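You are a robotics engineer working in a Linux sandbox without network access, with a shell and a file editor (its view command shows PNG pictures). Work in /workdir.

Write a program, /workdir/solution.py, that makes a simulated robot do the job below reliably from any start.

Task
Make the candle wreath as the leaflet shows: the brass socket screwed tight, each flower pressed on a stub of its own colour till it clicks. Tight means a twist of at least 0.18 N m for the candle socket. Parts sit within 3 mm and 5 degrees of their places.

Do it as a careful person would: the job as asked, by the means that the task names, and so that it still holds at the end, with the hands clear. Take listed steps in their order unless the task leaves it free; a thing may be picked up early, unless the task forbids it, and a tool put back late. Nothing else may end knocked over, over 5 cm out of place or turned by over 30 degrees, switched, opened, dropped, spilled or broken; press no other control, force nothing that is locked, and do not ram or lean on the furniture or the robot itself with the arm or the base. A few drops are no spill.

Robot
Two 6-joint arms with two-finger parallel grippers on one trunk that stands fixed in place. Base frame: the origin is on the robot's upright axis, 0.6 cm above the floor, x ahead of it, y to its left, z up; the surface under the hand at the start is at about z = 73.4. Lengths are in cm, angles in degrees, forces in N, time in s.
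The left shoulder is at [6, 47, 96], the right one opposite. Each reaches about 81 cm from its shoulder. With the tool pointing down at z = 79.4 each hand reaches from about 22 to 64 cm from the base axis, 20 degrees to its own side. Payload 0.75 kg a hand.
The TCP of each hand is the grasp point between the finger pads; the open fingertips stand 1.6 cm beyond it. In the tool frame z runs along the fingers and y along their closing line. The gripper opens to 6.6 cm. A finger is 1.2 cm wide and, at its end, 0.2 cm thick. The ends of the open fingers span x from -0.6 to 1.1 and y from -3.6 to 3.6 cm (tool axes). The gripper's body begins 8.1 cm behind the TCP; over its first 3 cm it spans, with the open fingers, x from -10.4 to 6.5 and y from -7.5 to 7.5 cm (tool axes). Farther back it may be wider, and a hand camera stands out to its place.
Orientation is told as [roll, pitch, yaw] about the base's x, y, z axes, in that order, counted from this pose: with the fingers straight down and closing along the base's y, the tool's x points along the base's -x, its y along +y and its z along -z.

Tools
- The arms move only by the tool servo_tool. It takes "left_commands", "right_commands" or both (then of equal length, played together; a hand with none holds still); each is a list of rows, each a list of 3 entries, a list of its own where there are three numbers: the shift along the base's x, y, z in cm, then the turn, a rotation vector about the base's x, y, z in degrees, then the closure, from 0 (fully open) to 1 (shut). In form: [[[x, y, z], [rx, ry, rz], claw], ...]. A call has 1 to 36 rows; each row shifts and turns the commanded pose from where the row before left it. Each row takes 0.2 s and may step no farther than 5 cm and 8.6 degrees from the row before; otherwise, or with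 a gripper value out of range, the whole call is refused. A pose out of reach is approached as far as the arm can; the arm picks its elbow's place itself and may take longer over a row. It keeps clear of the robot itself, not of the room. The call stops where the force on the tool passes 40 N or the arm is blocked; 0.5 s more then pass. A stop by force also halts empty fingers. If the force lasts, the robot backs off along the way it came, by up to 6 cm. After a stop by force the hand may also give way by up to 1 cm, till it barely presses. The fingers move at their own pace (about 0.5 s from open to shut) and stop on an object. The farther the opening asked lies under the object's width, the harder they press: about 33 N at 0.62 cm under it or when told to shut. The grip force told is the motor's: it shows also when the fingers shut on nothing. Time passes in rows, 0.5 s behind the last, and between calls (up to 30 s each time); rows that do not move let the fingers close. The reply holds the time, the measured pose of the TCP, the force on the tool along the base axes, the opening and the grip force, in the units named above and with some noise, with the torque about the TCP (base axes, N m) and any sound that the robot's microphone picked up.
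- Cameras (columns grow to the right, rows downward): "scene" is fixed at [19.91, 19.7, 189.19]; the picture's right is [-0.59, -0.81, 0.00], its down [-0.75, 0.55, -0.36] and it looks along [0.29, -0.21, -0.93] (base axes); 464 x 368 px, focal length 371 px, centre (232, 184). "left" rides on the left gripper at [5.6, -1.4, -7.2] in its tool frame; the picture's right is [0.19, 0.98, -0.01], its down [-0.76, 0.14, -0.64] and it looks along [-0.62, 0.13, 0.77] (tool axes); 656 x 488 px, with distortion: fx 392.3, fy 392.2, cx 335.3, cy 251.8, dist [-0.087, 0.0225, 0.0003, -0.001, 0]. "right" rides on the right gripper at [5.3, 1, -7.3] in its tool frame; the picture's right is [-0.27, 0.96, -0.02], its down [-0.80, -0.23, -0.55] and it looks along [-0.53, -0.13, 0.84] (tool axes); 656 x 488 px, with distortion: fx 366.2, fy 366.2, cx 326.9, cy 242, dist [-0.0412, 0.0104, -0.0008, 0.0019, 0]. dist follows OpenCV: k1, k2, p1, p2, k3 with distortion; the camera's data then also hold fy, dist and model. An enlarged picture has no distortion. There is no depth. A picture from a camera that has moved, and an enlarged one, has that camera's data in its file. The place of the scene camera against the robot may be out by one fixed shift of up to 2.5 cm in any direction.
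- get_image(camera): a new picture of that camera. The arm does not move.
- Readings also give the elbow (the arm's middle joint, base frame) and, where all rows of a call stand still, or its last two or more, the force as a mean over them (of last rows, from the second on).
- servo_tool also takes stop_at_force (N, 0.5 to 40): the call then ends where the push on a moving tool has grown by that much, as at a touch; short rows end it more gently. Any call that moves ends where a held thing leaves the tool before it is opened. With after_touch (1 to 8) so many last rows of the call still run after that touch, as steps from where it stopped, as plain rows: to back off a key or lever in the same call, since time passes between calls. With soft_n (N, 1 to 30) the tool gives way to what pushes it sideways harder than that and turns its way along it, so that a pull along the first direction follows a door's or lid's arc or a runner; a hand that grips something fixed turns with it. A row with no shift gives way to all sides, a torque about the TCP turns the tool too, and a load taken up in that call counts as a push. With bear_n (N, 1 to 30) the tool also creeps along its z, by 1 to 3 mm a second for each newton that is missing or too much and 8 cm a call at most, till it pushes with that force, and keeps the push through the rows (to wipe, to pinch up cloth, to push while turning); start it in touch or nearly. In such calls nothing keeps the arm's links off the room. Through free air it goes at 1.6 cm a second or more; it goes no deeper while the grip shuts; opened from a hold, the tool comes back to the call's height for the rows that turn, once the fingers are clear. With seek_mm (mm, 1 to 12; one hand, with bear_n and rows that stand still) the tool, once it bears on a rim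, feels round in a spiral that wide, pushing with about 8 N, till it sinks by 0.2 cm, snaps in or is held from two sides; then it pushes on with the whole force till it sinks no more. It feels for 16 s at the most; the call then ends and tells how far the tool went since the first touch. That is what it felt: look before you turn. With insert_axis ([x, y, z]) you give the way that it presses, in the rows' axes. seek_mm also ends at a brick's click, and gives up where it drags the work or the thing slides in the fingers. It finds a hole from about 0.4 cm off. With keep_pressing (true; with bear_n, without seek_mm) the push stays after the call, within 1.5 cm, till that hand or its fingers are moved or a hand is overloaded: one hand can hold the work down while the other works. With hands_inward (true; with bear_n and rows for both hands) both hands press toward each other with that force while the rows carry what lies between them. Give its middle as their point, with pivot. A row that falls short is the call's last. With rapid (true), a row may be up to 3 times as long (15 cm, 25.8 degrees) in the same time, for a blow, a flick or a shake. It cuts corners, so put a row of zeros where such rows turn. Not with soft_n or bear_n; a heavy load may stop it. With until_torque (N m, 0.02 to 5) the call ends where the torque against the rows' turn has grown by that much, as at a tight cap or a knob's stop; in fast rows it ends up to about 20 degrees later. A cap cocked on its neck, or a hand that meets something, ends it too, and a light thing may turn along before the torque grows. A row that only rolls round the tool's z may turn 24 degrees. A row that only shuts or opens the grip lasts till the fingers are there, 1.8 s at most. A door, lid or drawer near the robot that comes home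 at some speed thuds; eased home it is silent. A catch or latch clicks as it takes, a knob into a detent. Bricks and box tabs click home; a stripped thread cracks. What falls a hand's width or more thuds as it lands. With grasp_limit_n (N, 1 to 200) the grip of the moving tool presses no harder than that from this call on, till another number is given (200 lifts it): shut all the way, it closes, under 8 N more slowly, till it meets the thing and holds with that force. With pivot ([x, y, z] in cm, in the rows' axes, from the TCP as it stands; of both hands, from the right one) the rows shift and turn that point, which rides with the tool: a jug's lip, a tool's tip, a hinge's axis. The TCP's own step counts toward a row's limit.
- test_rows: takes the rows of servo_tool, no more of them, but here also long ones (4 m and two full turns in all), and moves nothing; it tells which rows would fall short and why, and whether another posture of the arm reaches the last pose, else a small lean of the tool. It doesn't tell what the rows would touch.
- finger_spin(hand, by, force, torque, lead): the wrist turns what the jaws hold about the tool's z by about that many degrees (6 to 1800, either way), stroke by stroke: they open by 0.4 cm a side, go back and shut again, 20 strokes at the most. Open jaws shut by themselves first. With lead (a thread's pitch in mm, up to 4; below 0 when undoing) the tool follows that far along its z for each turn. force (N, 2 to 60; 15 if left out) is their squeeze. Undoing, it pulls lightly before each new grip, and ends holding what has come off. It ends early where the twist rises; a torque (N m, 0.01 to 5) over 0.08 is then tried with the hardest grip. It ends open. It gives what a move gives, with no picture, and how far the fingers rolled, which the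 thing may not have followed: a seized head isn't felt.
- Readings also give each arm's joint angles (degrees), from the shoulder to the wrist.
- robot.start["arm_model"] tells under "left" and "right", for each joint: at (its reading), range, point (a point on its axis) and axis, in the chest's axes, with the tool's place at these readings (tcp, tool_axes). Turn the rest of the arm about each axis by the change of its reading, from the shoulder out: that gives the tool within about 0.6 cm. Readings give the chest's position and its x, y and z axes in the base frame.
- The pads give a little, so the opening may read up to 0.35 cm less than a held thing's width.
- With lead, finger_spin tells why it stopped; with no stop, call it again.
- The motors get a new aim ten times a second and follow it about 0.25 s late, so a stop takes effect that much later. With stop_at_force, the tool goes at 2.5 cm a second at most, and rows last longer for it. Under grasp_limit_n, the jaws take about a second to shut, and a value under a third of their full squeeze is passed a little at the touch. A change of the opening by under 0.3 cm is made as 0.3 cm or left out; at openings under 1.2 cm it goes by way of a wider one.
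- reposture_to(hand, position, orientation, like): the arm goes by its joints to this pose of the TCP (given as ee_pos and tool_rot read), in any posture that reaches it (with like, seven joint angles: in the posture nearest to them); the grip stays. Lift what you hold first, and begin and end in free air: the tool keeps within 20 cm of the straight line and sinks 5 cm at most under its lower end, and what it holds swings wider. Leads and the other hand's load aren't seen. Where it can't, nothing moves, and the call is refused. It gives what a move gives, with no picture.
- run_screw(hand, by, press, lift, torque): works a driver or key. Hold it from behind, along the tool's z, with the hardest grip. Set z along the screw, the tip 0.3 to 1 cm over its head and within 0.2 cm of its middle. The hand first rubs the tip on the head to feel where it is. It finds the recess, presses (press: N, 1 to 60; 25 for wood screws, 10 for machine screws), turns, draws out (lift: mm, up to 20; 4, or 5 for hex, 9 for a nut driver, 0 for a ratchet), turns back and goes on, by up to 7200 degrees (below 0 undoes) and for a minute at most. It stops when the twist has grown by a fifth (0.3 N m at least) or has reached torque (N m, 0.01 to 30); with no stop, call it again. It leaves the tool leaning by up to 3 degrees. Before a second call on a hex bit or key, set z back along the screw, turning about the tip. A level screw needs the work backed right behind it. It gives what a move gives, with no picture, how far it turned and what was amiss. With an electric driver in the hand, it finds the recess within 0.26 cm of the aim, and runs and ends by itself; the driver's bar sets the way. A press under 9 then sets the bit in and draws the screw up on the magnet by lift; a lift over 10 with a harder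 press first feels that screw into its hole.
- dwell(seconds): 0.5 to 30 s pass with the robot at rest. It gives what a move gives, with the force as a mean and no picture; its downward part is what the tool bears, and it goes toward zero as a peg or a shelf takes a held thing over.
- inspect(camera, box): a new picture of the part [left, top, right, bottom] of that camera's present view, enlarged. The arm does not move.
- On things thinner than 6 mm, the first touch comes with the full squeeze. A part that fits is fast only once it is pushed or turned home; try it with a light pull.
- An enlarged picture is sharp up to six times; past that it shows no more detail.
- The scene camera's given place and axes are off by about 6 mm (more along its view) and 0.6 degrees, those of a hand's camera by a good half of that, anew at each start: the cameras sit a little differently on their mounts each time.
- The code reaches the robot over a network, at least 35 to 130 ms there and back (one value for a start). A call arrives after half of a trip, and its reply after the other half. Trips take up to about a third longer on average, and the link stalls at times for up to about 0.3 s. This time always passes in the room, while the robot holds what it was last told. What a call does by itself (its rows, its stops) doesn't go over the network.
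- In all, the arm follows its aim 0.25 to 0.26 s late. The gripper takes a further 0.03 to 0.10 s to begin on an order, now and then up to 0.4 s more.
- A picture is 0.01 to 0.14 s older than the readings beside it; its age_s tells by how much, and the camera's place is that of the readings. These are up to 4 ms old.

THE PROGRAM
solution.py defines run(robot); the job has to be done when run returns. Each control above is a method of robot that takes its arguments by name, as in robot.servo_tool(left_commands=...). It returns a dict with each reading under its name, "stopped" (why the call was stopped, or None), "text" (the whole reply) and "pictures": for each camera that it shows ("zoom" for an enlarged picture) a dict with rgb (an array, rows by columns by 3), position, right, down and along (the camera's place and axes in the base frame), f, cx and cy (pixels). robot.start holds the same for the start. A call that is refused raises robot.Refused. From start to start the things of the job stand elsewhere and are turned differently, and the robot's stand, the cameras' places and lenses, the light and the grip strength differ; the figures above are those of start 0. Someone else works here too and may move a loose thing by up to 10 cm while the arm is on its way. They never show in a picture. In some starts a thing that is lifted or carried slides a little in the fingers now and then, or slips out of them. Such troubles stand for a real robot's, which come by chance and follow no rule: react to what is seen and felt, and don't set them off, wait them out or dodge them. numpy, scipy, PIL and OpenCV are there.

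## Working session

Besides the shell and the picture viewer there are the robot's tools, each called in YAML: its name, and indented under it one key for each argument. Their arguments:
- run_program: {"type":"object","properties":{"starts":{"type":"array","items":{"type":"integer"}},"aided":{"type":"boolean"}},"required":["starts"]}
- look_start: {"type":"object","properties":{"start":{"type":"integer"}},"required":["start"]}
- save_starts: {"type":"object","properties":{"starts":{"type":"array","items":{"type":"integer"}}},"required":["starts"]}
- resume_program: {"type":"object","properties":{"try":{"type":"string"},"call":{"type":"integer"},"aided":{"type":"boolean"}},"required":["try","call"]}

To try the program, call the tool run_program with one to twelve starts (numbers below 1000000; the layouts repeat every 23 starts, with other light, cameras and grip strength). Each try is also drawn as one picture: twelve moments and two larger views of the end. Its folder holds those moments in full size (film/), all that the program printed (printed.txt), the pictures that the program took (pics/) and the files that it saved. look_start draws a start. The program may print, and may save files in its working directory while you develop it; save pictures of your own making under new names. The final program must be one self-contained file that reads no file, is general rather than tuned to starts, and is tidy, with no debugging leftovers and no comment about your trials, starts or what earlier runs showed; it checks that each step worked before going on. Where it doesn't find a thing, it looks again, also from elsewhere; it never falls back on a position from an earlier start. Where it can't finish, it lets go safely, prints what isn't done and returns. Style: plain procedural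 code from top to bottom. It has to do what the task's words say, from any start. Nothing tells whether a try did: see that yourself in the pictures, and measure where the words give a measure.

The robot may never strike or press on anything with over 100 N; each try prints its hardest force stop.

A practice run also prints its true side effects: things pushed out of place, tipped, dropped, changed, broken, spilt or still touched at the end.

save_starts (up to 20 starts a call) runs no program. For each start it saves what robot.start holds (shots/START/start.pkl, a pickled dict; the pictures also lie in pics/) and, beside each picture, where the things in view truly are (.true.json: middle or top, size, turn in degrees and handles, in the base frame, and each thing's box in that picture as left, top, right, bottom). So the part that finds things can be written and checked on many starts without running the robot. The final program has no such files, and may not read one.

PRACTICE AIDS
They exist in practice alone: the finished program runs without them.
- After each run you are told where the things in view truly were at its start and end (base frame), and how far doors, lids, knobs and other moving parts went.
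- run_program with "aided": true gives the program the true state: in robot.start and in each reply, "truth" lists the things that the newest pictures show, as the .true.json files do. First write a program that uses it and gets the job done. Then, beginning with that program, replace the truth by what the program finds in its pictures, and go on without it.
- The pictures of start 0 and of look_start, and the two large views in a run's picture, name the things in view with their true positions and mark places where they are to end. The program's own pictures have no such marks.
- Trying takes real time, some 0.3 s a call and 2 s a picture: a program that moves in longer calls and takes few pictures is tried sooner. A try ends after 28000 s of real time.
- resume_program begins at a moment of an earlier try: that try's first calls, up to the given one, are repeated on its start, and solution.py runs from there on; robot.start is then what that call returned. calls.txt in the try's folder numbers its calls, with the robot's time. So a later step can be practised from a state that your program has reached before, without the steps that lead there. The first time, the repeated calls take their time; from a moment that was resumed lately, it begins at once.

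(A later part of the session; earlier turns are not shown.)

```bash
cd /workdir && ls && wc -l src/*
```

```text
build.py
ed.py
ent.py
exp
lib.py
lint.py
pic.py
pics
runs
shots
show.py
sock.py
solution.py
src
src_v1
start0
tmp
tools.py
tv.sh
   102 src/10_geometry.py
    89 src/20_solids.py
   103 src/25_models.py
   173 src/30_vision.py
   228 src/40_arms.py
   155 src/45_room.py
   152 src/50_calibration.py
   169 src/60_grips.py
   170 src/62_finding.py
    83 src/65_watching.py
   296 src/70_handling.py
   225 src/80_fitting.py
   128 src/90_main.py
  2073 total
```

```bash
cd /workdir && cat src/10_geometry.py src/20_solids.py src/25_models.py
```

```text
"""Assemble the candle wreath with two arms.

Lengths are in cm and angles in degrees; poses are 4x4 matrices in the base frame.
"""
import cv2
import numpy as np
from scipy import ndimage
from scipy.optimize import least_squares
from scipy.spatial import ConvexHull, cKDTree
from scipy.spatial.transform import Rotation

# ---------------------------------------------------------------- geometry

X, Y, Z = np.eye(3)


def unit(v):
    v = np.asarray(v, float)
    return v / np.maximum(np.linalg.norm(v, axis=-1, keepdims=True), 1e-12)


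def length(v):
    return np.linalg.norm(v, axis=-1)


def heading(v):
    return np.degrees(np.arctan2(v[1], v[0]))


def toward(angle):
    return np.array([np.cos(np.radians(angle)), np.sin(np.radians(angle)), 0.0])


def wrapped(angle):
    return (angle + 180.0) % 360.0 - 180.0


def angle_between(a, b):
    return np.degrees(np.arccos(np.clip(unit(a) @ unit(b), -1, 1)))


def shift(v):
    pose = np.eye(4)
    pose[:3, 3] = v
    return pose


def turn(vector, about=None):
    """The turn by a rotation vector, about the origin or a given point."""
    pose = np.eye(4)
    pose[:3, :3] = cv2.Rodrigues(np.radians(np.asarray(vector, float)))[0]
    if about is not None:
        pose[:3, 3] = about - pose[:3, :3] @ about
    return pose


def turn_vector(pose):
    return Rotation.from_matrix(pose[:3, :3]).as_rotvec(degrees=True)


def turn_onto(a, b, about=None):
    """The shortest turn that takes direction a to direction b."""
    return turn(unit(np.cross(a, b)) * angle_between(a, b), about)


def twist(six):
    pose = turn(six[3:6])
    pose[:3, 3] = six[:3]
    return pose


def untwist(pose):
    return np.r_[pose[:3, 3], turn_vector(pose)]


def inverse(pose):
    return np.linalg.inv(pose)


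def moved(pose, points):
    return np.asarray(points, float) @ pose[:3, :3].T + pose[:3, 3]


def place(pose):
    return pose[:3, 3].copy()


def standing(position, yaw=0.0):
    return shift(position) @ turn(Z * yaw)


def grid(xs, ys):
    return np.stack(np.meshgrid(xs, ys, [0.0], indexing="ij"), axis=-1).reshape(-1, 3)


def patch(radius, step):
    """Level shifts that fill a circle."""
    steps = np.arange(-np.ceil(radius / step), np.ceil(radius / step) + 1) * step
    shifts = grid(steps, steps)
    return shifts[length(shifts) <= steps[-1]]


# ---------------------------------------------------------------- solids
# A solid holds triangles (for hiding), points on its edges with the normals of the two faces
# that meet there (for outlines), and painted points on its skin (for colour and clearance).

PAINTS = ["wood", "brass", "foot", "green", "pink", "yellow", "purple", "cream", "glass", "other"]


def loft(rings, paints, step=0.3):
    """The solid spanned by polygons of equal corner count; one paint, or one for each band."""
    a = np.asarray(rings, float)
    b = np.roll(a, -1, axis=1)
    names = [paints] * (len(a) - 1) if isinstance(paints, str) else paints
    paint = np.repeat([PAINTS.index(name) for name in names], a.shape[1]).reshape(len(a) - 1, -1)
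    cross = np.cross(b[1:] - a[:-1], a[1:] - b[:-1])
    normal = unit(cross)
    start = np.r_[a[1:-1], a[:-1]].reshape(-1, 3)
    span = np.r_[b[1:-1], a[1:]].reshape(-1, 3) - start
    one = np.r_[normal[:-1], normal].reshape(-1, 3)
    two = np.r_[normal[1:], np.roll(normal, 1, axis=1)].reshape(-1, 3)
    bend = (one * two).sum(1)
    sharp = (bend < 0.6) | np.r_[paint[:-1] != paint[1:], paint < 0].ravel()
    count = np.where(sharp | (bend < 0.9999), np.ceil(length(span) / step - 1e-6), 0).astype(int)
    i = np.repeat(np.arange(len(count)), count)
    along = (np.arange(len(i)) - (np.cumsum(count) - count)[i] + 0.5) / count[i]
    quads = np.stack([a[:-1], b[:-1], b[1:], a[1:]], axis=2).reshape(-1, 4, 3)
    faces = np.r_[quads[:, :3], quads[:, [0, 2, 3]]]
    faces = faces[length(np.cross(faces[:, 1] - faces[:, 0], faces[:, 2] - faces[:, 0])) > 1e-6]
    area = np.cumsum(length(cross).ravel() / 2)
    k = np.arange(int(area[-1] / step ** 2) + 1)
    j = np.searchsorted(area, (k + 0.5) * area[-1] / len(k))
    u, v = (k * 0.7549 % 1)[:, None], (k * 0.5698 % 1)[:, None]
    q = quads[j]
    skin = (q[:, 0] * (1 - u) + q[:, 1] * u) * (1 - v) + (q[:, 3] * (1 - u) + q[:, 2] * u) * v
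    return {"faces": faces, "edge": start[i] + span[i] * along[:, None], "span": span[i] / count[i, None],
            "one": one[i], "two": two[i], "sharp": sharp[i],
            "skin": skin, "normal": normal.reshape(-1, 3)[j], "paint": paint.ravel()[j]}


def lathe(profile, paints, sides=32, step=0.3):
    """A solid of revolution about z from (radius, height) pairs."""
    circle = np.array([toward(360.0 * (k + 0.5) / sides) for k in range(sides)])
    return loft([circle * radius + Z * height for radius, height in profile], paints, step)


def prism(corners, low, high, paint, step=0.3):
    """An upright prism over a convex, counter-clockwise polygon."""
    ring = np.c_[corners, np.zeros(len(corners))]
    middle = np.tile(ring.mean(0), (len(ring), 1))
    return loft([middle + Z * low, ring + Z * low, ring + Z * high, middle + Z * high], paint, step)


def rectangle(x0, x1, y0, y1):
    return np.array([[x0, y0], [x1, y0], [x1, y1], [x0, y1]], float)


def posed(solid, pose):
    out = dict(solid, span=solid["span"] @ pose[:3, :3].T)
    for key in ("faces", "edge", "skin"):
        out[key] = moved(pose, solid[key])
    for key in ("one", "two", "normal"):
        out[key] = unit(solid[key] @ inverse(pose[:3, :3]))
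    return out


def scaled(solid, size):
    return posed(solid, np.diag([size, size, size, 1.0]))


def joined(solids):
    return {key: np.concatenate([solid[key] for solid in solids]) for key in solids[0]}


def hull(points):
    """The convex hull of points: its corners, triangles and bounding planes."""
    found = ConvexHull(points)
    return {"corners": found.points[found.vertices], "faces": found.points[found.simplices],
            "planes": np.unique(found.equations.round(6), axis=0)}


def block(x0, x1, y0, y1, z0, z1):
    return np.array([[x, y, z] for x in (x0, x1) for y in (y0, y1) for z in (z0, z1)], float)


def outermost(points):
    """A few points that span nearly the same hull as all of them."""
    ways = [toward(angle) * np.cos(rise) + Z * np.sin(rise) for angle in range(0, 360, 30) for rise in (-1.2, -0.3, 0.3, 1.2)]
    return points[np.unique((points @ np.transpose(ways)).argmax(0))]


# ---------------------------------------------------------------- the kit, at its nominal size

BASE_RADIUS, BASE_THICKNESS, STUB_CIRCLE, SLOT_OUT = 12.205, 1.54, 8.02, 11.12
STUB_SHOULDER, STUB_TOP, STUD_TOP, SLOT_TOP = 2.34, 3.47, 1.58, 1.33
RING_FLOOR, SOCKET_FLOOR, CHIMNEY_HEIGHT = 0.22, 1.84, 10.45
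STUB_ANGLES = 22.5 + 45.0 * np.arange(8)
BOARD_HALF, BOARD_THICKNESS = np.array([15.03, 43.97]), 1.04


def slot_block(x, y, height):
    steps = [(x, y, 0), (x, y, height), (0.34, 1.045, height), (0.34, 1.045, 0)]
    return loft([np.c_[rectangle(-x, x, -y, y), [z] * 4] for x, y, z in steps], "wood")


def base_disc():
    return lathe([(BASE_RADIUS, -BASE_THICKNESS), (BASE_RADIUS, 0), (0, 0)], "wood", 120, 0.7)


def base_solid():
    """The wooden base; its origin is the foot of the stud and its slot lies toward -x."""
    stub = lathe([(0, 0), (0.48, 0), (0.48, STUB_SHOULDER), (0.3, STUB_SHOULDER), (0.3, 3.23), (0.18, STUB_TOP),
                  (0, STUB_TOP)], "other", 16)
    stud = lathe([(0, 0), (0.35, 0), (0.35, STUD_TOP), (0, STUD_TOP)], "other", 16)
    stubs = [posed(stub, shift(toward(angle) * STUB_CIRCLE)) for angle in STUB_ANGLES]
    return joined([base_disc(), stud, posed(slot_block(0.78, 1.585, SLOT_TOP), shift(-X * SLOT_OUT))] + stubs)


def board_fittings():
    peg = lathe([(0.28, 0), (0.28, 0.8), (0, 0.8)], "wood", 12)
    cup = lathe([(1.8, 0), (1.8, 1.17), (1.19, 1.17), (1.19, 0)], "wood")
    pegs = [posed(peg, shift([0.49, side * (17.54 + 7.3 * k), 0])) for side in (-1, 1) for k in range(4)]
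    return joined(pegs + [posed(cup, shift([-8.52, -18.05, 0])), posed(slot_block(1.1, 1.8, 1.42), shift([-8.5, 36.5, 0]))])


def board_solid(step=1.0):
    """The work board with its pegs and holders; its origin is the middle of its top."""
    x, y = BOARD_HALF
    return joined([prism(rectangle(-x, x, -y, y), -BOARD_THICKNESS, 0, "other", step), board_fittings()])


def leaflet_solid():
    """The leaflet, leaning back behind the board, in the board's frame."""
    card = prism(rectangle(0, 0.4, -21.1, 21.1), 0, 30.2, "other", 0.7)
    return posed(card, shift([15.6, 0, -0.5]) @ turn(Y * 30.3))


def ring_solid():
    profile = [(0.47, RING_FLOOR), (0.47, 0), (2.905, 0), (2.905, RING_FLOOR), (2.905, 1.31), (2.64, 1.31), (2.64, RING_FLOOR)]
    return lathe(profile + profile[:2], ["foot"] * 3 + ["brass"] * 5, 40)


def socket_solid():
    foot = [(0, 1.5), (0.36, 1.5), (0.36, 0), (1.575, 0), (1.575, 1.87)]
    return lathe(foot + [(1.575, 3.66), (1.19, 3.66), (1.19, SOCKET_FLOOR), (0, SOCKET_FLOOR)], ["foot"] * 4 + ["brass"] * 4, 24)


def arc_solid():
    """A quarter of the wreath; its origin lies under its middle and its outer side toward +x."""
    section = np.array([(6.21, 0), (6.21, 2.1), (9.83, 2.1), (9.83, 0)])
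    rings = [section[:, :1] * toward(angle) + section[:, 1:] * Z for angle in np.linspace(-44.2, 44.2, 15)]
    body = loft([np.tile(rings[0].mean(0), (4, 1))] + rings + [np.tile(rings[-1].mean(0), (4, 1))], "green")
    hole = lathe([(0.66, 2.101), (0.56, 2.101), (0.56, 0), (0.66, 0)], "other", 16, 0.2)
    holes = [posed(hole, shift(toward(angle) * STUB_CIRCLE)) for angle in (-22.5, 22.5)]
    return posed(joined([body] + holes), shift(-X * STUB_CIRCLE))


def flower_solid(colour):
    stem = [(0, 1.1), (0.32, 1.1), (0.32, 0), (0.88, 0), (0.92, 1.31), (1.6, 1.69), (1.3, 1.98)]
    petals = [(1.84, 2.23), (1.2, 2.48), (1.76, 2.73), (0.9, 2.77), (1.24, 2.97), (0.616, 2.99)]
    return lathe(stem + petals + [(0.35, 3.18), (0, 3.22)], ["green"] * 6 + [colour] * 6 + ["other"] * 2, 24)


def slab(corners, half, bevel):
    """A piece of the bow: a convex, counter-clockwise polygon in the x-z plane, with bevelled edges."""
    outer = np.array(corners, float)
    inward = unit(np.roll(outer, -1, 0) - outer)[:, ::-1] * [-1, 1]
    mitre = inward + np.roll(inward, 1, 0)
    inner = outer + bevel * mitre / (mitre * inward).sum(1)[:, None]
    middle = outer * 0 + outer.mean(0)
    layers = [(middle, -half), (inner, -half), (outer, bevel - half), (outer, half - bevel), (inner, half), (middle, half)]
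    return posed(loft([np.c_[ring, [y] * len(ring)] for ring, y in layers], "purple", 0.25), turn(X * 90))


def bow_solid():
    wing = slab([(0.5, 2.9), (2.56, 2.26), (3.0, 3.38), (2.56, 4.6), (0.5, 3.75)], 0.515, 0.13)
    tail = slab([(0.5, 1.87), (1.02, 1.13), (2.07, 1.2), (0.5, 3.14)], 0.27, 0.02)
    knot = [(0.48, 1.1), (0.68, 1.35), (0.68, 3.8), (0.48, 4.05)]
    knot = slab(knot + [(-x, z) for x, z in knot[::-1]], 0.6, 0.2)
    steps = [(0, 0, 0), (0.87, 0.19, 0), (1.005, 0.313, 0.14), (1.005, 0.313, 1.09), (0, 0, 1.09)]
    tab = loft([np.c_[rectangle(-x, x, -y, y), [z] * 4] for x, y, z in steps], "purple", 0.2)
    return joined([knot, tab] + [posed(piece, turn(Z * angle)) for piece in (wing, tail) for angle in (0, 180)])


def candle_solid():
    body = [(0, 0), (0.98, 0), (1.105, 0.12), (1.105, 5.95), (0.915, 6.18), (0.2, 6.18)]
    return lathe(body + [(0.457, 6.8), (0.11, 7.98), (0, 7.98)], ["cream"] * 5 + ["brass"] * 3, 24)


def chimney_solid():
    profile = [(2.27, CHIMNEY_HEIGHT), (2.27, 0), (2.5, 0), (2.5, CHIMNEY_HEIGHT)]
    return lathe(profile + profile[:2], "glass", 40)
```

```bash
cd /workdir && cat src/30_vision.py
```

```text
# ---------------------------------------------------------------- fitting solids to pictures
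# A view holds a picture ("rgb"), its camera's pose and pinhole ("f", "c") and the triangles of
# whatever is known to stand in the way ("screens").

SHOWN = 0.25


def as_view(picture):
    pose = shift(picture["position"])
    axes = np.array([picture["right"], picture["down"], picture["along"]], float).T
    pose[:3, :3] = Rotation.from_matrix(axes).as_matrix()
    return {"rgb": np.asarray(picture["rgb"], np.uint8), "pose": pose, "f": float(picture["f"]),
            "c": np.array([picture["cx"], picture["cy"]], float) - 0.5, "screens": np.zeros((0, 3, 3))}


def project(view, points):
    local = (np.asarray(points, float) - view["pose"][:3, 3]) @ view["pose"][:3, :3]
    return view["f"] * local[..., :2] / np.maximum(local[..., 2:], 1e-3) + view["c"]


def on_level(view, pixels, height):
    """Where the rays through these pixels meet a level plane."""
    flat = (np.asarray(pixels, float) - view["c"]) / view["f"]
    rays = np.concatenate([flat, np.ones_like(flat[..., :1])], axis=-1) @ view["pose"][:3, :3].T
    eye = place(view["pose"])
    return eye + rays * (height - eye[2]) / np.minimum(rays[..., 2:], -1e-3)


def in_picture(view, pixels, border=2):
    rows, columns = view["rgb"].shape[:2]
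    return np.all((pixels >= border) & (pixels <= [columns - 1 - border, rows - 1 - border]), axis=-1)


def sample(image, pixels):
    count = pixels.size // 2
    values = cv2.remap(image, np.resize(pixels.astype(np.float32), (count // 256 + 1, 256, 2)), None, cv2.INTER_LINEAR)
    return values.reshape(-1, *image.shape[2:])[:count].reshape(pixels.shape[:-1] + image.shape[2:])


def hidden(eye, points, faces, slack=0.12):
    """Which points lie behind any of the triangles."""
    behind = np.zeros(len(points), bool)
    a, b, c = corners = (faces - eye).transpose(1, 0, 2)
    middle = corners.mean(0)
    radius = length(corners - middle).max(0) / length(middle)
    spread, middle = np.where(radius < 1, np.arcsin(np.minimum(radius, 1)), np.pi), unit(middle)
    sides = np.array([np.cross(b, c), np.cross(c, a), np.cross(a, b)])
    volume = (sides[2] * c).sum(1)
    sides = (sides / np.where(np.abs(volume) < 1e-9, 1e-9, volume)[:, None]).astype(np.float32)
    for first in range(0, len(points), 150):
        rays = points[first:first + 150] - eye
        axis = unit(unit(rays).mean(0))
        cone = np.arccos(np.clip((unit(rays) @ axis).min(), -1, 1))
        near = np.arccos(np.clip(middle @ axis, -1, 1)) < cone + spread
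        u, v, w = sides[:, near] @ (rays - slack * unit(rays)).T.astype(np.float32)
        behind[first:first + 150] = ((u > 0) & (v > 0) & (w > 0) & (u + v + w > 1)).any(0)
    return behind


def outline(solid, pose, view):
    """The visible edge points of a solid, with their normals in the picture and their lengths."""
    eye = moved(inverse(pose), place(view["pose"]))
    look = unit(eye - solid["edge"])
    one, two = (look * solid["one"]).sum(1), (look * solid["two"]).sum(1)
    i = np.flatnonzero((one * two < 0) | (solid["sharp"] & (one > 0.08) & (two > 0.08)))
    i = i[in_picture(view, project(view, moved(pose, solid["edge"][i])))]
    i = i[~hidden(eye, solid["edge"][i] + 0.02 * unit(solid["one"][i] + solid["two"][i]), solid["faces"])]
    i = i[~hidden(place(view["pose"]), moved(pose, solid["edge"][i]), view["screens"])]
    points = moved(pose, solid["edge"][i])
    run = project(view, points + 0.01 * solid["span"][i] @ pose[:3, :3].T) - project(view, points)
    weight = length(np.cross(solid["span"][i], look[i])) * np.where(one[i] * two[i] < 0, 1.0, 0.6)
    return points, unit(run[:, ::-1] * [1, -1]), np.minimum(weight, 0.3)


def close_up(view, points, margin, detail):
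    """The part of a view around these points, at no more than detail pixels a cm, with its edge maps."""
    per_cm = view["f"] / length(points.mean(0) - place(view["pose"]))
    pixels = project(view, points)
    size = np.array(view["rgb"].shape[1::-1])
    low = np.clip(pixels.min(0) - margin * per_cm - 6, 0, size - 16).astype(int)
    high = np.clip(pixels.max(0) + margin * per_cm + 6, low + 16, size).astype(int)
    rgb = view["rgb"][low[1]:high[1], low[0]:high[0]]
    factor = min(1.0, max(detail / per_cm, 8 / (high - low).min()))
    if factor < 1:
        rgb = cv2.resize(rgb, None, fx=factor, fy=factor, interpolation=cv2.INTER_AREA)
    lab = cv2.cvtColor(rgb.astype(np.float32) / 255, cv2.COLOR_RGB2Lab) * np.float32([0.7, 1, 1])
    lab = cv2.GaussianBlur(lab, (0, 0), 0.7)
    gx, gy = cv2.Scharr(lab, cv2.CV_32F, 1, 0) / 32, cv2.Scharr(lab, cv2.CV_32F, 0, 1) / 32
    xx, yy, xy = (gx * gx).sum(2), (gy * gy).sum(2), (gx * gy).sum(2)
    edges = np.dstack([xx - yy, 2 * xy])
    faint = np.float32(np.clip(8 * np.percentile(xx + yy, 30), 0.3, 1.5))
    return dict(view, rgb=rgb, f=view["f"] * factor, c=(view["c"] - low + 0.5) * factor - 0.5,
                per_cm=per_cm * factor, edges=edges, ways=edges / (xx + yy + faint)[..., None])


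def edge_response(field, pixels, normals):
    """How much of an edge with these normals the field has at these pixels (points by trials)."""
    value = sample(field, pixels)
    nx, ny = normals[:, :1], normals[:, 1:]
    return value[..., 0] * (nx * nx - ny * ny) + value[..., 1] * 2 * nx * ny


def sweep(view, solid, pose, shifts):
    """How well a solid's outline lies on the picture's edges, for each of these shifts."""
    points, normals, weight = outline(solid, pose, view)
    if len(points) < 5:
        return np.zeros(len(shifts))
    return weight @ edge_response(view["ways"], project(view, points[:, None] + shifts), normals) / weight.sum()


def shown(view, solid, pose):
    """How clearly a view shows a solid's outline at this pose, from about 0 to 1."""
    return sweep(close_up(view, moved(pose, solid["skin"][::5]), 1, 10), solid, pose, np.zeros((1, 3)))[0]


def edges_near(view, pixels, normals, reach):
    """The offsets along the normals at which the picture has edges, and how clear these are."""
    steps = np.arange(-np.ceil(reach) - 1, np.ceil(reach) + 1.1, 0.5)
    across = pixels[:, None] + steps[None, :, None] * normals[:, None]
    height = ndimage.gaussian_filter1d(np.sqrt(np.maximum(edge_response(view["edges"], across, normals), 0)), 1.0)
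    left, mid, right = height[:, :-2], height[:, 1:-1], height[:, 2:]
    clear = np.maximum(edge_response(view["ways"], across[:, 1:-1], normals), 0) ** 2 * ((mid > left) & (mid >= right))
    clear *= np.minimum(1, 2.5 * mid / (ndimage.maximum_filter1d(mid, 15) + 1e-6)) ** 2
    offsets = steps[1:-1] + np.clip(0.25 * (right - left) / np.maximum(2 * mid - left - right, 1e-6), -0.25, 0.25)
    top = np.argsort(-clear, axis=1)[:, :5]
    return np.take_along_axis(offsets, top, 1), np.take_along_axis(clear, top, 1)


def fit(solid, pose, views, spread, frame=None, reach=0.4, detail=45, expected=None):
    """Refine a solid's pose on the edges of the views.

    spread tells how far it may lie from the expected pose: three shifts and three turns in the axes of
    frame and, if given, a change of size. reach is how far the outline may be off at first.
    Returns the pose, the share of the outline found in each view and the covariance in frame's axes.
    """
    spread = np.maximum(np.r_[spread, 0.0][:7], 1e-6)
    frame = shift(place(pose)) if frame is None else frame
    back = inverse(frame)
    state = np.zeros(7) if expected is None else np.r_[untwist(back @ pose @ inverse(expected) @ frame), 0]
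    corners = solid["skin"][::max(1, len(solid["skin"]) // 200)]
    shares, stiffness = np.zeros(len(views)), np.diag(spread ** -2.0)
    while True:
        last = reach * detail <= 3.01
        terms = []
        for k, whole in enumerate(views):
            view = close_up(whole, moved(pose, corners), 2 * reach + 0.4, min(detail, max(14, 7 / reach)))
            points, normals, weight = outline(solid, pose, view)
            if len(points) < 5:
                continue
            pixels = project(view, points)
            width = max(reach * view["per_cm"], 2.5)
            local = moved(back, points)
            nudged = [moved(twist(step), local) for step in np.eye(6) * 1e-3] + [local * 1.001]
            slope = np.array([((project(view, moved(frame, p)) - pixels) * normals).sum(1) * 1e3 for p in nudged]).T
            terms.append((k, slope, *edges_near(view, pixels, normals, 1.5 * width), weight, width))
        change = np.zeros(7)
        for blur in np.geomspace(0.7, 0.3, 8):
            stiffness, pull = np.diag(spread ** -2.0), -state / spread ** 2
            for k, slope, offsets, clear, weight, width in terms:
                miss = (offsets - (slope @ change)[:, None]) / width
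                match = clear * np.exp(-0.5 * (miss / blur) ** 2)
                match *= (weight / (match.sum(1) + 0.15) / (blur * width) ** 2 * 3)[:, None]
                stiffness = stiffness + slope.T @ (slope * match.sum(1)[:, None])
                pull = pull + slope.T @ (match * offsets).sum(1)
                shares[k] = weight @ (np.sqrt(clear) * np.exp(-2 * miss ** 2)).max(1) / weight.sum()
            change = np.linalg.solve(stiffness, pull)
        state += change
        pose = frame @ twist(change) @ np.diag([1 + change[6]] * 3 + [1]) @ back @ pose
        if last:
            return pose, shares, np.linalg.inv(stiffness)[:6, :6]
        reach = max(reach / 2, 3 / detail)
```

```bash
cd /workdir && cat src/40_arms.py src/45_room.py
```

```text
# ---------------------------------------------------------------- the arms
# Joint angles run from the waist to the wrist. "q" are the true ones; the motors read q - zero.

SIDES = {"left": -1, "right": 1}
SHOULDERS = {"left": shift([6, 47, 96]), "right": shift([6, -47, 96])}
UPPER_ARM, FOREARM, HAND_LENGTH = np.array([6.0, 0.0, 30.0]), 30.0, 19.98
FINGERS_DOWN = np.diag([-1.0, 1, -1, 1])
JOINTS_LOW, JOINTS_HIGH = np.array([-120, -50, 24, -140, 16, -165]), np.array([120, 68.5, 150, 140, 120, 165])
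SAG, DEAD_BAND = np.array([0, 1.1, 0.45, 0, 0.1, 0]), np.array([0.14, 0.8, 0.2, 0.1, 0.03, 0.05])
STIFFNESS = np.array([120, 255, 227, 65, 120, 30])
OPENING, FINGERTIP = 6.6, np.array([0.33, 0.0, 1.47])
FINGER_SECTIONS = [(-8.1, -2.4, 2.4, 0.6, 2.9), (-5.0, -2.9, 2.5, 0.55, 2.9), (-3.0, -1.76, 1.71, 0.43, 2.12),
                   (1.47, -0.17, 0.83, 0.0, 0.15)]
FINGER_RINGS = np.array([np.c_[rectangle(*section[1:]), [section[0]] * 4] for section in FINGER_SECTIONS])
FINGERS = {side: [hull(rings.reshape(-1, 3) * [1, side, 1]) for rings in (FINGER_RINGS[:3], FINGER_RINGS[2:])]
           for side in (-1, 1)}
LINK_HULLS = [[hull(block(-3, 9, -5.5, 5.5, 0, 33))],
              [hull(block(-3, 3, -5.5, 5.5, -3, 9)), hull(block(-2.8, 2.8, -3.8, 3.8, 9, 33))],
              [hull(block(-2.5, 2.5, -7.8, 7.8, -11.5, -7.8)), hull(block(-3.6, 3.6, -4.5, 4.5, -23, -10.4)),
               hull(block(-10.8, -3, -2.6, 2.6, -15, -9.3))]]
CAMERA_HULL = hull(block(-1.3, 1.3, -1.3, 1.3, -2.4, -0.05))


class Trouble(Exception):
    """A step that did not work."""


def links(q):
    """The poses of upper arm, forearm and tool against the shoulder."""
    upper = turn(Z * q[0]) @ turn(Y * q[1])
    fore = upper @ shift(UPPER_ARM) @ turn(Y * q[2]) @ turn(Z * q[3])
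    return upper, fore, fore @ shift(Z * FOREARM) @ turn(Y * q[4]) @ turn(Z * q[5]) @ shift(Z * HAND_LENGTH)


def joints_for(tools):
    """The joint angles for tool poses given against the shoulder; too far a pose gets a straight arm."""
    x, y, z = np.moveaxis(tools[..., :3, 3] - HAND_LENGTH * tools[..., :3, 2], -1, 0)
    far, upper, crank = np.sqrt(x * x + y * y + z * z), length(UPPER_ARM), np.arctan2(UPPER_ARM[0], UPPER_ARM[2])
    waist = np.arctan2(y, x)
    shoulder = np.arccos(z / far) - np.arccos(np.clip((far ** 2 + upper ** 2 - FOREARM ** 2) / (2 * far * upper), -1, 1))
    elbow = np.arccos(np.clip((far ** 2 - upper ** 2 - FOREARM ** 2) / (2 * upper * FOREARM), -1, 1))
    slope = shoulder + elbow
    along = np.stack([np.cos(waist) * np.sin(slope), np.sin(waist) * np.sin(slope), np.cos(slope)], axis=-1)
    across = np.stack([-np.sin(waist), np.cos(waist), 0 * waist], axis=-1)
    m = np.stack([np.cross(across, along), across, along], axis=-2) @ tools[..., :3, :3]
    wrist = [np.arctan2(m[..., 1, 2], m[..., 0, 2]), np.arccos(np.clip(m[..., 2, 2], -1, 1)),
             np.arctan2(m[..., 2, 1], -m[..., 2, 0])]
    return np.degrees(np.stack([waist, shoulder - crank, elbow + crank] + wrist, axis=-1))


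def tool_at(arm, q):
    return arm["mount"] @ links(q)[2]


def reach(arm, tools):
    return joints_for(inverse(arm["mount"]) @ tools)


def in_range(q, slack=0):
    return np.all((q >= JOINTS_LOW - slack) & (q <= JOINTS_HIGH + slack), axis=-1)


def parked(arm):
    return np.array([85.0 * SIDES[arm["hand"]], -25, 115, 0, 90, 0])


def other(job, arm):
    return next(each for each in job["arms"] if each is not arm)


def nearest_arm(job, point):
    return min(job["arms"], key=lambda arm: length(place(arm["mount"]) - point))


def fingertips(width):
    """The ends of the fingers as a solid in the tool frame."""
    rings = np.r_[FINGER_RINGS[2:], [np.tile(FINGER_RINGS[-1].mean(0), (4, 1))]] + Y * width / 2
    return joined([loft((rings * [1, side, 1])[:, ::side], "other", 0.1) for side in (-1, 1)])


def arm_hulls(arm, q, width):
    """The convex pieces of an arm, each with its pose; the fingers come first."""
    frames = [arm["mount"] @ frame for frame in links(q)]
    fingers = [(piece, frames[2] @ shift(Y * side * width / 2)) for side in (-1, 1) for piece in FINGERS[side]]
    body = [(piece, frame) for pieces, frame in zip(LINK_HULLS, frames) for piece in pieces]
    return fingers + body + [(CAMERA_HULL, frames[2] @ arm["eye"])]


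def new_arm(robot, hand):
    model = robot.start["arm_model"][hand]
    tool = shift(robot.start[hand + "_ee_pos"])
    tool[:3, :3] = Rotation.from_matrix(np.transpose(model["tool_axes"])).as_matrix()
    lens = as_view(robot.start["pictures"][hand])
    eye = inverse(tool) @ lens["pose"]
    return {"hand": hand, "mount": SHOULDERS[hand], "zero": np.zeros(6), "lens": lens, "eye": eye, "told_eye": eye,
            "aim": joints_for(inverse(SHOULDERS[hand]) @ tool) - SAG, "way": np.zeros(6),
            "claw": 0.0, "load": None, "grip": None, "booked": []}


def listen(job, reply):
    job["heard"] += " ".join(line for line in reply["text"].splitlines() if line.startswith("heard"))


def take_readings(job, reply):
    job["reply"] = reply
    listen(job, reply)
    for arm in job["arms"]:
        hand = arm["hand"]
        tool = shift(reply[hand + "_ee_pos"])
        tool[:3, :3] = Rotation.from_euler("xyz", reply[hand + "_tool_rot"], degrees=True).as_matrix()
        arm["read"] = joints_for(inverse(SHOULDERS[hand]) @ tool @ FINGERS_DOWN)
        arm["q"] = arm["read"] + arm["zero"]
        arm["tool"] = tool_at(arm, arm["q"])
        arm["width"] = reply[hand + "_gripper_width"]
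        arm["force"] = np.array(reply.get(hand + "_mean force", reply[hand + "_contact_force"]))
        arm["twist"] = reply[hand + "_moment"][2]
        if arm["load"]:
            arm["load"]["pose"] = arm["tool"] @ arm["grip"]


def rows_between(arm, start, end, pace):
    """Rows that take the aim along a straight line in joint space, by up to pace degrees each."""
    count = int(np.abs(end - start)[:5].max() / pace) + 1
    while True:
        tools = [links(q)[2] for q in np.linspace(start, end, count + 1)]
        steps = [(place(b) - place(a), turn_vector(b @ inverse(a))) for a, b in zip(tools, tools[1:])]
        if all(length(step) < 4.9 and length(spin) < 8.5 for step, spin in steps):
            return [[step.tolist(), spin.tolist(), arm["claw"]] for step, spin in steps]
        count += 1


def steer(job, arm, aims, pace, rest=0, **options):
    """Send the motors through these aims. Tells whether the whole way was played."""
    rows = []
    for aim in aims:
        aim = np.minimum(np.maximum(aim, JOINTS_LOW - 6), JOINTS_HIGH + [6, 1.3, 6, 6, 5, 6])
        rows += rows_between(arm, arm["aim"], aim, pace)
        arm["aim"] = aim
    rows += [[[0, 0, 0], [0, 0, 0], arm["claw"]]] * rest
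    for first in range(0, len(rows), 36):
        reply = job["robot"].servo_tool(**{arm["hand"] + "_commands": rows[first:first + 36]}, **options)
        take_readings(job, reply)
        stopped = reply["stopped"] or "out of reach" in reply["text"]
        if stopped:
            arm["aim"] = arm["read"] - SAG
        if arm["load"] and arm["width"] < 0.35:
            lost, arm["load"] = arm["load"], None
            raise Trouble("the %s has slipped out of the fingers" % lost["kind"])
        if stopped:
            return False
    return True


def glide(job, arm, path, pace=7.0, rest=0, learn=0.7, **options):
    """Move through true joint angles. The aim leads by sag and friction; a miss in free air corrects it."""
    aims, last = [], arm["q"]
    for q in path:
        way = np.where(np.abs(q - last) > 0.06, np.sign(q - last), arm["way"])
        if way[1] != arm["way"][1]:
            aims.append(last - arm["zero"] - SAG + way * DEAD_BAND)
        aims.append(q - arm["zero"] - SAG + way * DEAD_BAND)
        arm["way"], last = way, q
    done = steer(job, arm, aims, pace, rest, **options)
    if done:
        miss = untwist(inverse(arm["tool"]) @ tool_at(arm, last))
        arm["aim"] = arm["aim"] - learn * (last - arm["q"]) / max(1, length(miss[:3]) / 1.5, length(miss[3:]) / 2.5)
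    return done


def set_jaws(arm, width):
    """The jaws go to this width with the next move."""
    arm["claw"] = float(np.clip(1 - width / OPENING, 0, 1))


def line(start, end, step):
    """Poses along a straight line."""
    way, spin = place(end) - place(start), turn_vector(end @ inverse(start))
    shares = np.linspace(0, 1, int(max(length(way), length(spin) / 4) / step) + 2)[1:]
    return np.array([shift(way * share) @ turn(spin * share, place(start)) @ start for share in shares])


def move(job, arm, goal, step=1.0, learn=0.7):
    """Take the tool along a straight line."""
    path = reach(arm, line(arm["tool"], goal, step))
    if not in_range(path[-1], 5):
        raise Trouble("the %s arm does not reach its goal" % arm["hand"])
    return glide(job, arm, path, rest=1, learn=learn)


def raised(arm, q, height=5.0):
    """The posture with the tool about this much higher, by the shoulder alone."""
    return q - np.eye(6)[1] * np.degrees(height / length((place(tool_at(arm, q)) - place(arm["mount"]))[:2]))


def bent(q, elbow):
    """The posture with the wrist drawn toward the shoulder till the elbow has at least this angle."""
    return q + max(elbow - q[2], 0) * np.array([0, -0.5, 1, 0, -0.5, 0])


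def overstretched(job, arm):
    """Whether the elbow or the wrist has come straight or has flipped over."""
    angles = job["reply"][arm["hand"] + "_joint angles"]
    return angles[3] < 16 or angles[5] < 3


def reposture(job, arm, q):
    """Go to these readings by the joints, which also works from an overstretched posture."""
    hand, tool = arm["hand"], SHOULDERS[arm["hand"]] @ links(q)[2]
    orientation = Rotation.from_matrix((tool @ FINGERS_DOWN)[:3, :3]).as_euler("xyz", degrees=True)
    like = np.insert(q * np.where([1, 0, 0, 1, 0, 1], SIDES[hand], 1), 2, 0)
    take_readings(job, job["robot"].reposture_to(hand=hand, position=place(tool).tolist(),
                                                 orientation=orientation.tolist(), like=like.tolist()))
    arm["aim"] = q


def work_jaws(job, arm, width, force=200):
    set_jaws(arm, width)
    steer(job, arm, [], 1, rest=2, grasp_limit_n=force)


def push(job, arm, goal, point, force, **options):
    """Keep the tool at the goal and press down at a point, by setting each soft joint's aim beyond it."""
    q = reach(arm, goal)
    local = moved(inverse(goal), point)
    drops = np.array([point[2] - moved(tool_at(arm, q + step), local)[2] for step in np.eye(6) * 0.1]) / 0.1
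    return glide(job, arm, [q + force * drops * np.degrees(1) ** 2 / 100 / STIFFNESS], 0.6, 2, 0, **options)


# ---------------------------------------------------------------- keeping clear and looking

STAND = np.concatenate([grid([min(18.2 + s, 18.2)], np.arange(-68, 69)) + Z * min(83.5 - s, 83.5) for s in range(-9, 8)])


def ground(job, points, inset=0.0):
    """The height of the table, the board or the base under each point."""
    size = job["size"]
    on_board = np.all(np.abs(moved(inverse(job["board"]["pose"]), points)[..., :2]) < BOARD_HALF * size - inset, axis=-1)
    on_base = length((points - place(job["base"]["pose"]))[..., :2]) < BASE_RADIUS * size - inset
    return job["board"]["pose"][2, 3] + size * np.where(on_base, BASE_THICKNESS, (on_board - 1.0) * BOARD_THICKNESS)


def obstacles(job, arm, spare=()):
    """Points on the things in the room but the spared ones; for a given arm, on the other arm as well."""
    things = [thing for thing in job["things"] if not any(thing is each for each in (*spare, arm and arm["load"]))]
    clouds = [moved(thing["pose"], thing["solid"]["skin"]) for thing in things] + [job["clutter"], STAND]
    if arm:
        mate = other(job, arm)
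        for piece, pose in (each for q in (mate["q"], *mate["booked"]) for each in arm_hulls(mate, q, mate["width"])):
            a, b = piece["faces"].reshape(-1, 3), np.roll(piece["faces"], 1, axis=1).reshape(-1, 3)
            clouds.append(moved(pose, np.linspace(a, b, 6).reshape(-1, 3)))
    return cKDTree(np.concatenate(clouds))


def gap(job, hulls, tree, with_ground=True):
    """The least distance of convex pieces from the obstacles and the ground, up to 3 cm."""
    least = 3.0
    for piece, pose in hulls:
        corners = moved(pose, piece["corners"])
        middle = corners.mean(0)
        near = tree.data[tree.query_ball_point(middle, length(corners - middle).max() + least)]
        if len(near):
            planes = piece["planes"] @ inverse(pose)
            least = min(least, (near @ planes[:, :3].T + planes[:, 3]).max(1).min())
        if with_ground and corners[:, 2].min() < job["base"]["pose"][2, 3] + least:
            least = min(least, (corners[:, 2] - ground(job, corners)).min())
    return least


def clearance(job, arm, q, tree):
    hulls = arm_hulls(arm, q, max(arm["width"], OPENING * (1 - arm["claw"])))
    if arm["load"]:
        hulls.append((arm["load"]["hull"], tool_at(arm, q) @ arm["grip"]))
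    return gap(job, hulls, tree)


def detours(start, goal):
    """Ways through joint space: straight, with the arm raised ever more, and then by way of other postures."""
    yield [start, goal]
    lifts = [np.array([0, -rise, fold * rise, 0, 0, 0]) for rise in (3, 6, 10, 15, 22, 34, 50) for fold in (0, 0.6)]
    for lift in lifts:
        yield [start, start + lift, goal + lift, goal]
    chance = np.random.default_rng(0)
    for _ in range(60):
        one, two = chance.choice(lifts[:10], 2)
        between = (start + goal) / 2 + chance.uniform([-20, -50, -20, -40, -40, -60], [20, -10, 30, 40, 20, 60])
        yield [start, start + one, between, goal + two, goal]


def route(job, arm, goal):
    """A way to the goal that keeps well clear of everything, except where it begins and ends."""
    tree = obstacles(job, arm)
    first, last = clearance(job, arm, arm["q"], tree), clearance(job, arm, goal, tree)
    for margin, growth in ((2.0, 0.2), (1.0, 0.05), (0.2, 0.0)):
        for path in detours(arm["q"], goal):
            path[1:-1] = [np.clip(bent(q, 42), JOINTS_LOW + 4, JOINTS_HIGH) for q in path[1:-1]]
            steps = np.concatenate([np.linspace(a, b, int(np.abs((b - a) * [1, 1, 0.8, 0.4, 0.4, 0.2]).max() / 1.5) + 2)[1:]
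                                    for a, b in zip(path, path[1:])])
            if all(clearance(job, arm, q, tree) >= min(margin, first - 0.2 + growth * k, last - 0.4 + growth * (len(steps) - k))
                   for k, q in enumerate(steps)):
                return path[1:]
    raise Trouble("no free way for the %s arm" % arm["hand"])


def travel(job, arm, goal):
    for _ in range(3):
        for q in (np.clip(bent(raised(arm, arm["read"]), 65), JOINTS_LOW + 10, JOINTS_HIGH - 10), parked(arm)):
            if overstretched(job, arm):
                reposture(job, arm, q)
        if glide(job, arm, route(job, arm, goal), 3.0 if arm["load"] else 7.0, rest=2) and not overstretched(job, arm):
            return
    raise Trouble("the %s arm is held up" % arm["hand"])


def at_work(arm):
    return np.abs(arm["q"] - parked(arm)).max() > 8


def park(job, arm):
    if at_work(arm):
        travel(job, arm, parked(arm))


def camera_view(job, arm):
    """What a hand's camera (or, with no arm, the scene camera) would see, without a new picture."""
    return dict(arm["lens"], pose=arm["tool"] @ arm["eye"]) if arm else job["scene"]


def picture(job, arm, box):
    taken = job["robot"].inspect(camera=arm["hand"] if arm else "scene", box=[int(edge) for edge in box])
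    listen(job, taken)
    hulls = [each for limb in job["arms"] for each in arm_hulls(limb, limb["q"], limb["width"])[:4 if limb is arm else None]]
    screens = np.concatenate([moved(pose, piece["faces"]) for piece, pose in hulls])
    return dict(as_view(taken["pictures"]["zoom"]), pose=camera_view(job, arm)["pose"], screens=screens)


def look(job, arm, middle=None, radius=0.0):
    """An undistorted picture, enlarged to a ball if one is given."""
    lens = camera_view(job, arm)
    size = np.array(lens["rgb"].shape[1::-1])
    if middle is None:
        return picture(job, arm, [0, 0, *size])
    half = size / 2 * np.clip(2.2 * lens["f"] * radius / length(middle - place(lens["pose"])) / size[1], 1 / 6, 1)
    centre = np.clip(project(lens, middle), half, size - half)
    return picture(job, arm, [*(centre - half), *(centre + half)])


def viewpoints(arm, target, distances):
    """Postures in which the hand's camera sees the target past the fingertips, and the ways it then looks."""
    ray = unit(FINGERTIP + X * 1.6 - place(arm["eye"]))
    level = turn_onto(ray, -Z)
    turns = np.array([turn(Z * bearing) @ turn(-Y * slant) @ turn(Z * roll) @ level for slant in range(10, 80, 10)
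                      for bearing in range(0, 360, 15) for roll in range(0, 360, 30)])
    tools = np.concatenate([shift(target) @ turns @ shift(-place(arm["eye"]) - ray * far) for far in distances])
    q = reach(arm, tools)
    good = in_range(q) & (q[:, 2] > 37) & (q[:, 4] > 22) & (np.abs(q[:, 3]) < 100) & (np.abs(q[:, 5]) < 140)
    return q[good], tools[good, :3, :3] @ ray


def overlook(job, arm, q, point):
    """Go as high over a posture, up to 5 cm, as keeps a point well within the hand's picture."""
    posts = [raised(arm, q, height) for height in range(5, -1, -1)]
    views = [dict(arm["lens"], pose=tool_at(arm, post) @ arm["eye"]) for post in posts]
    travel(job, arm, next((post for post, view in zip(posts, views) if in_picture(view, project(view, point), 60)), q))


def scene_mosaic(job, zoom=4):
    """One enlarged picture of the whole work area."""
    lens = job["scene"]
    size = np.array(lens["rgb"].shape[1::-1])
    pixels = project(lens, grid(np.arange(*AREA_X), np.arange(*AREA_Y)) + Z * job["base"]["pose"][2, 3])
    rgb = np.zeros((size[1] * zoom, size[0] * zoom, 3), np.uint8)
    whole = dict(lens, rgb=rgb, f=lens["f"] * zoom, c=(lens["c"] + 0.5) * zoom - 0.5)
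    for tile in np.unique(pixels[in_picture(lens, pixels)] * zoom // size, axis=0):
        part = picture(job, None, [*(tile * size / zoom), *((tile + 1) * size / zoom)])
        factor = whole["f"] / part["f"]
        onto = np.c_[np.eye(2) * factor, whole["c"] - factor * part["c"]]
        (left, top), (right, bottom) = (tile * size).astype(int), ((tile + 1) * size).astype(int)
        spread = cv2.warpAffine(part["rgb"], onto, rgb.shape[1::-1], borderMode=cv2.BORDER_REPLICATE)
        rgb[top:bottom, left:right] = spread[top:bottom, left:right]
        whole["screens"] = part["screens"]
    return whole
```

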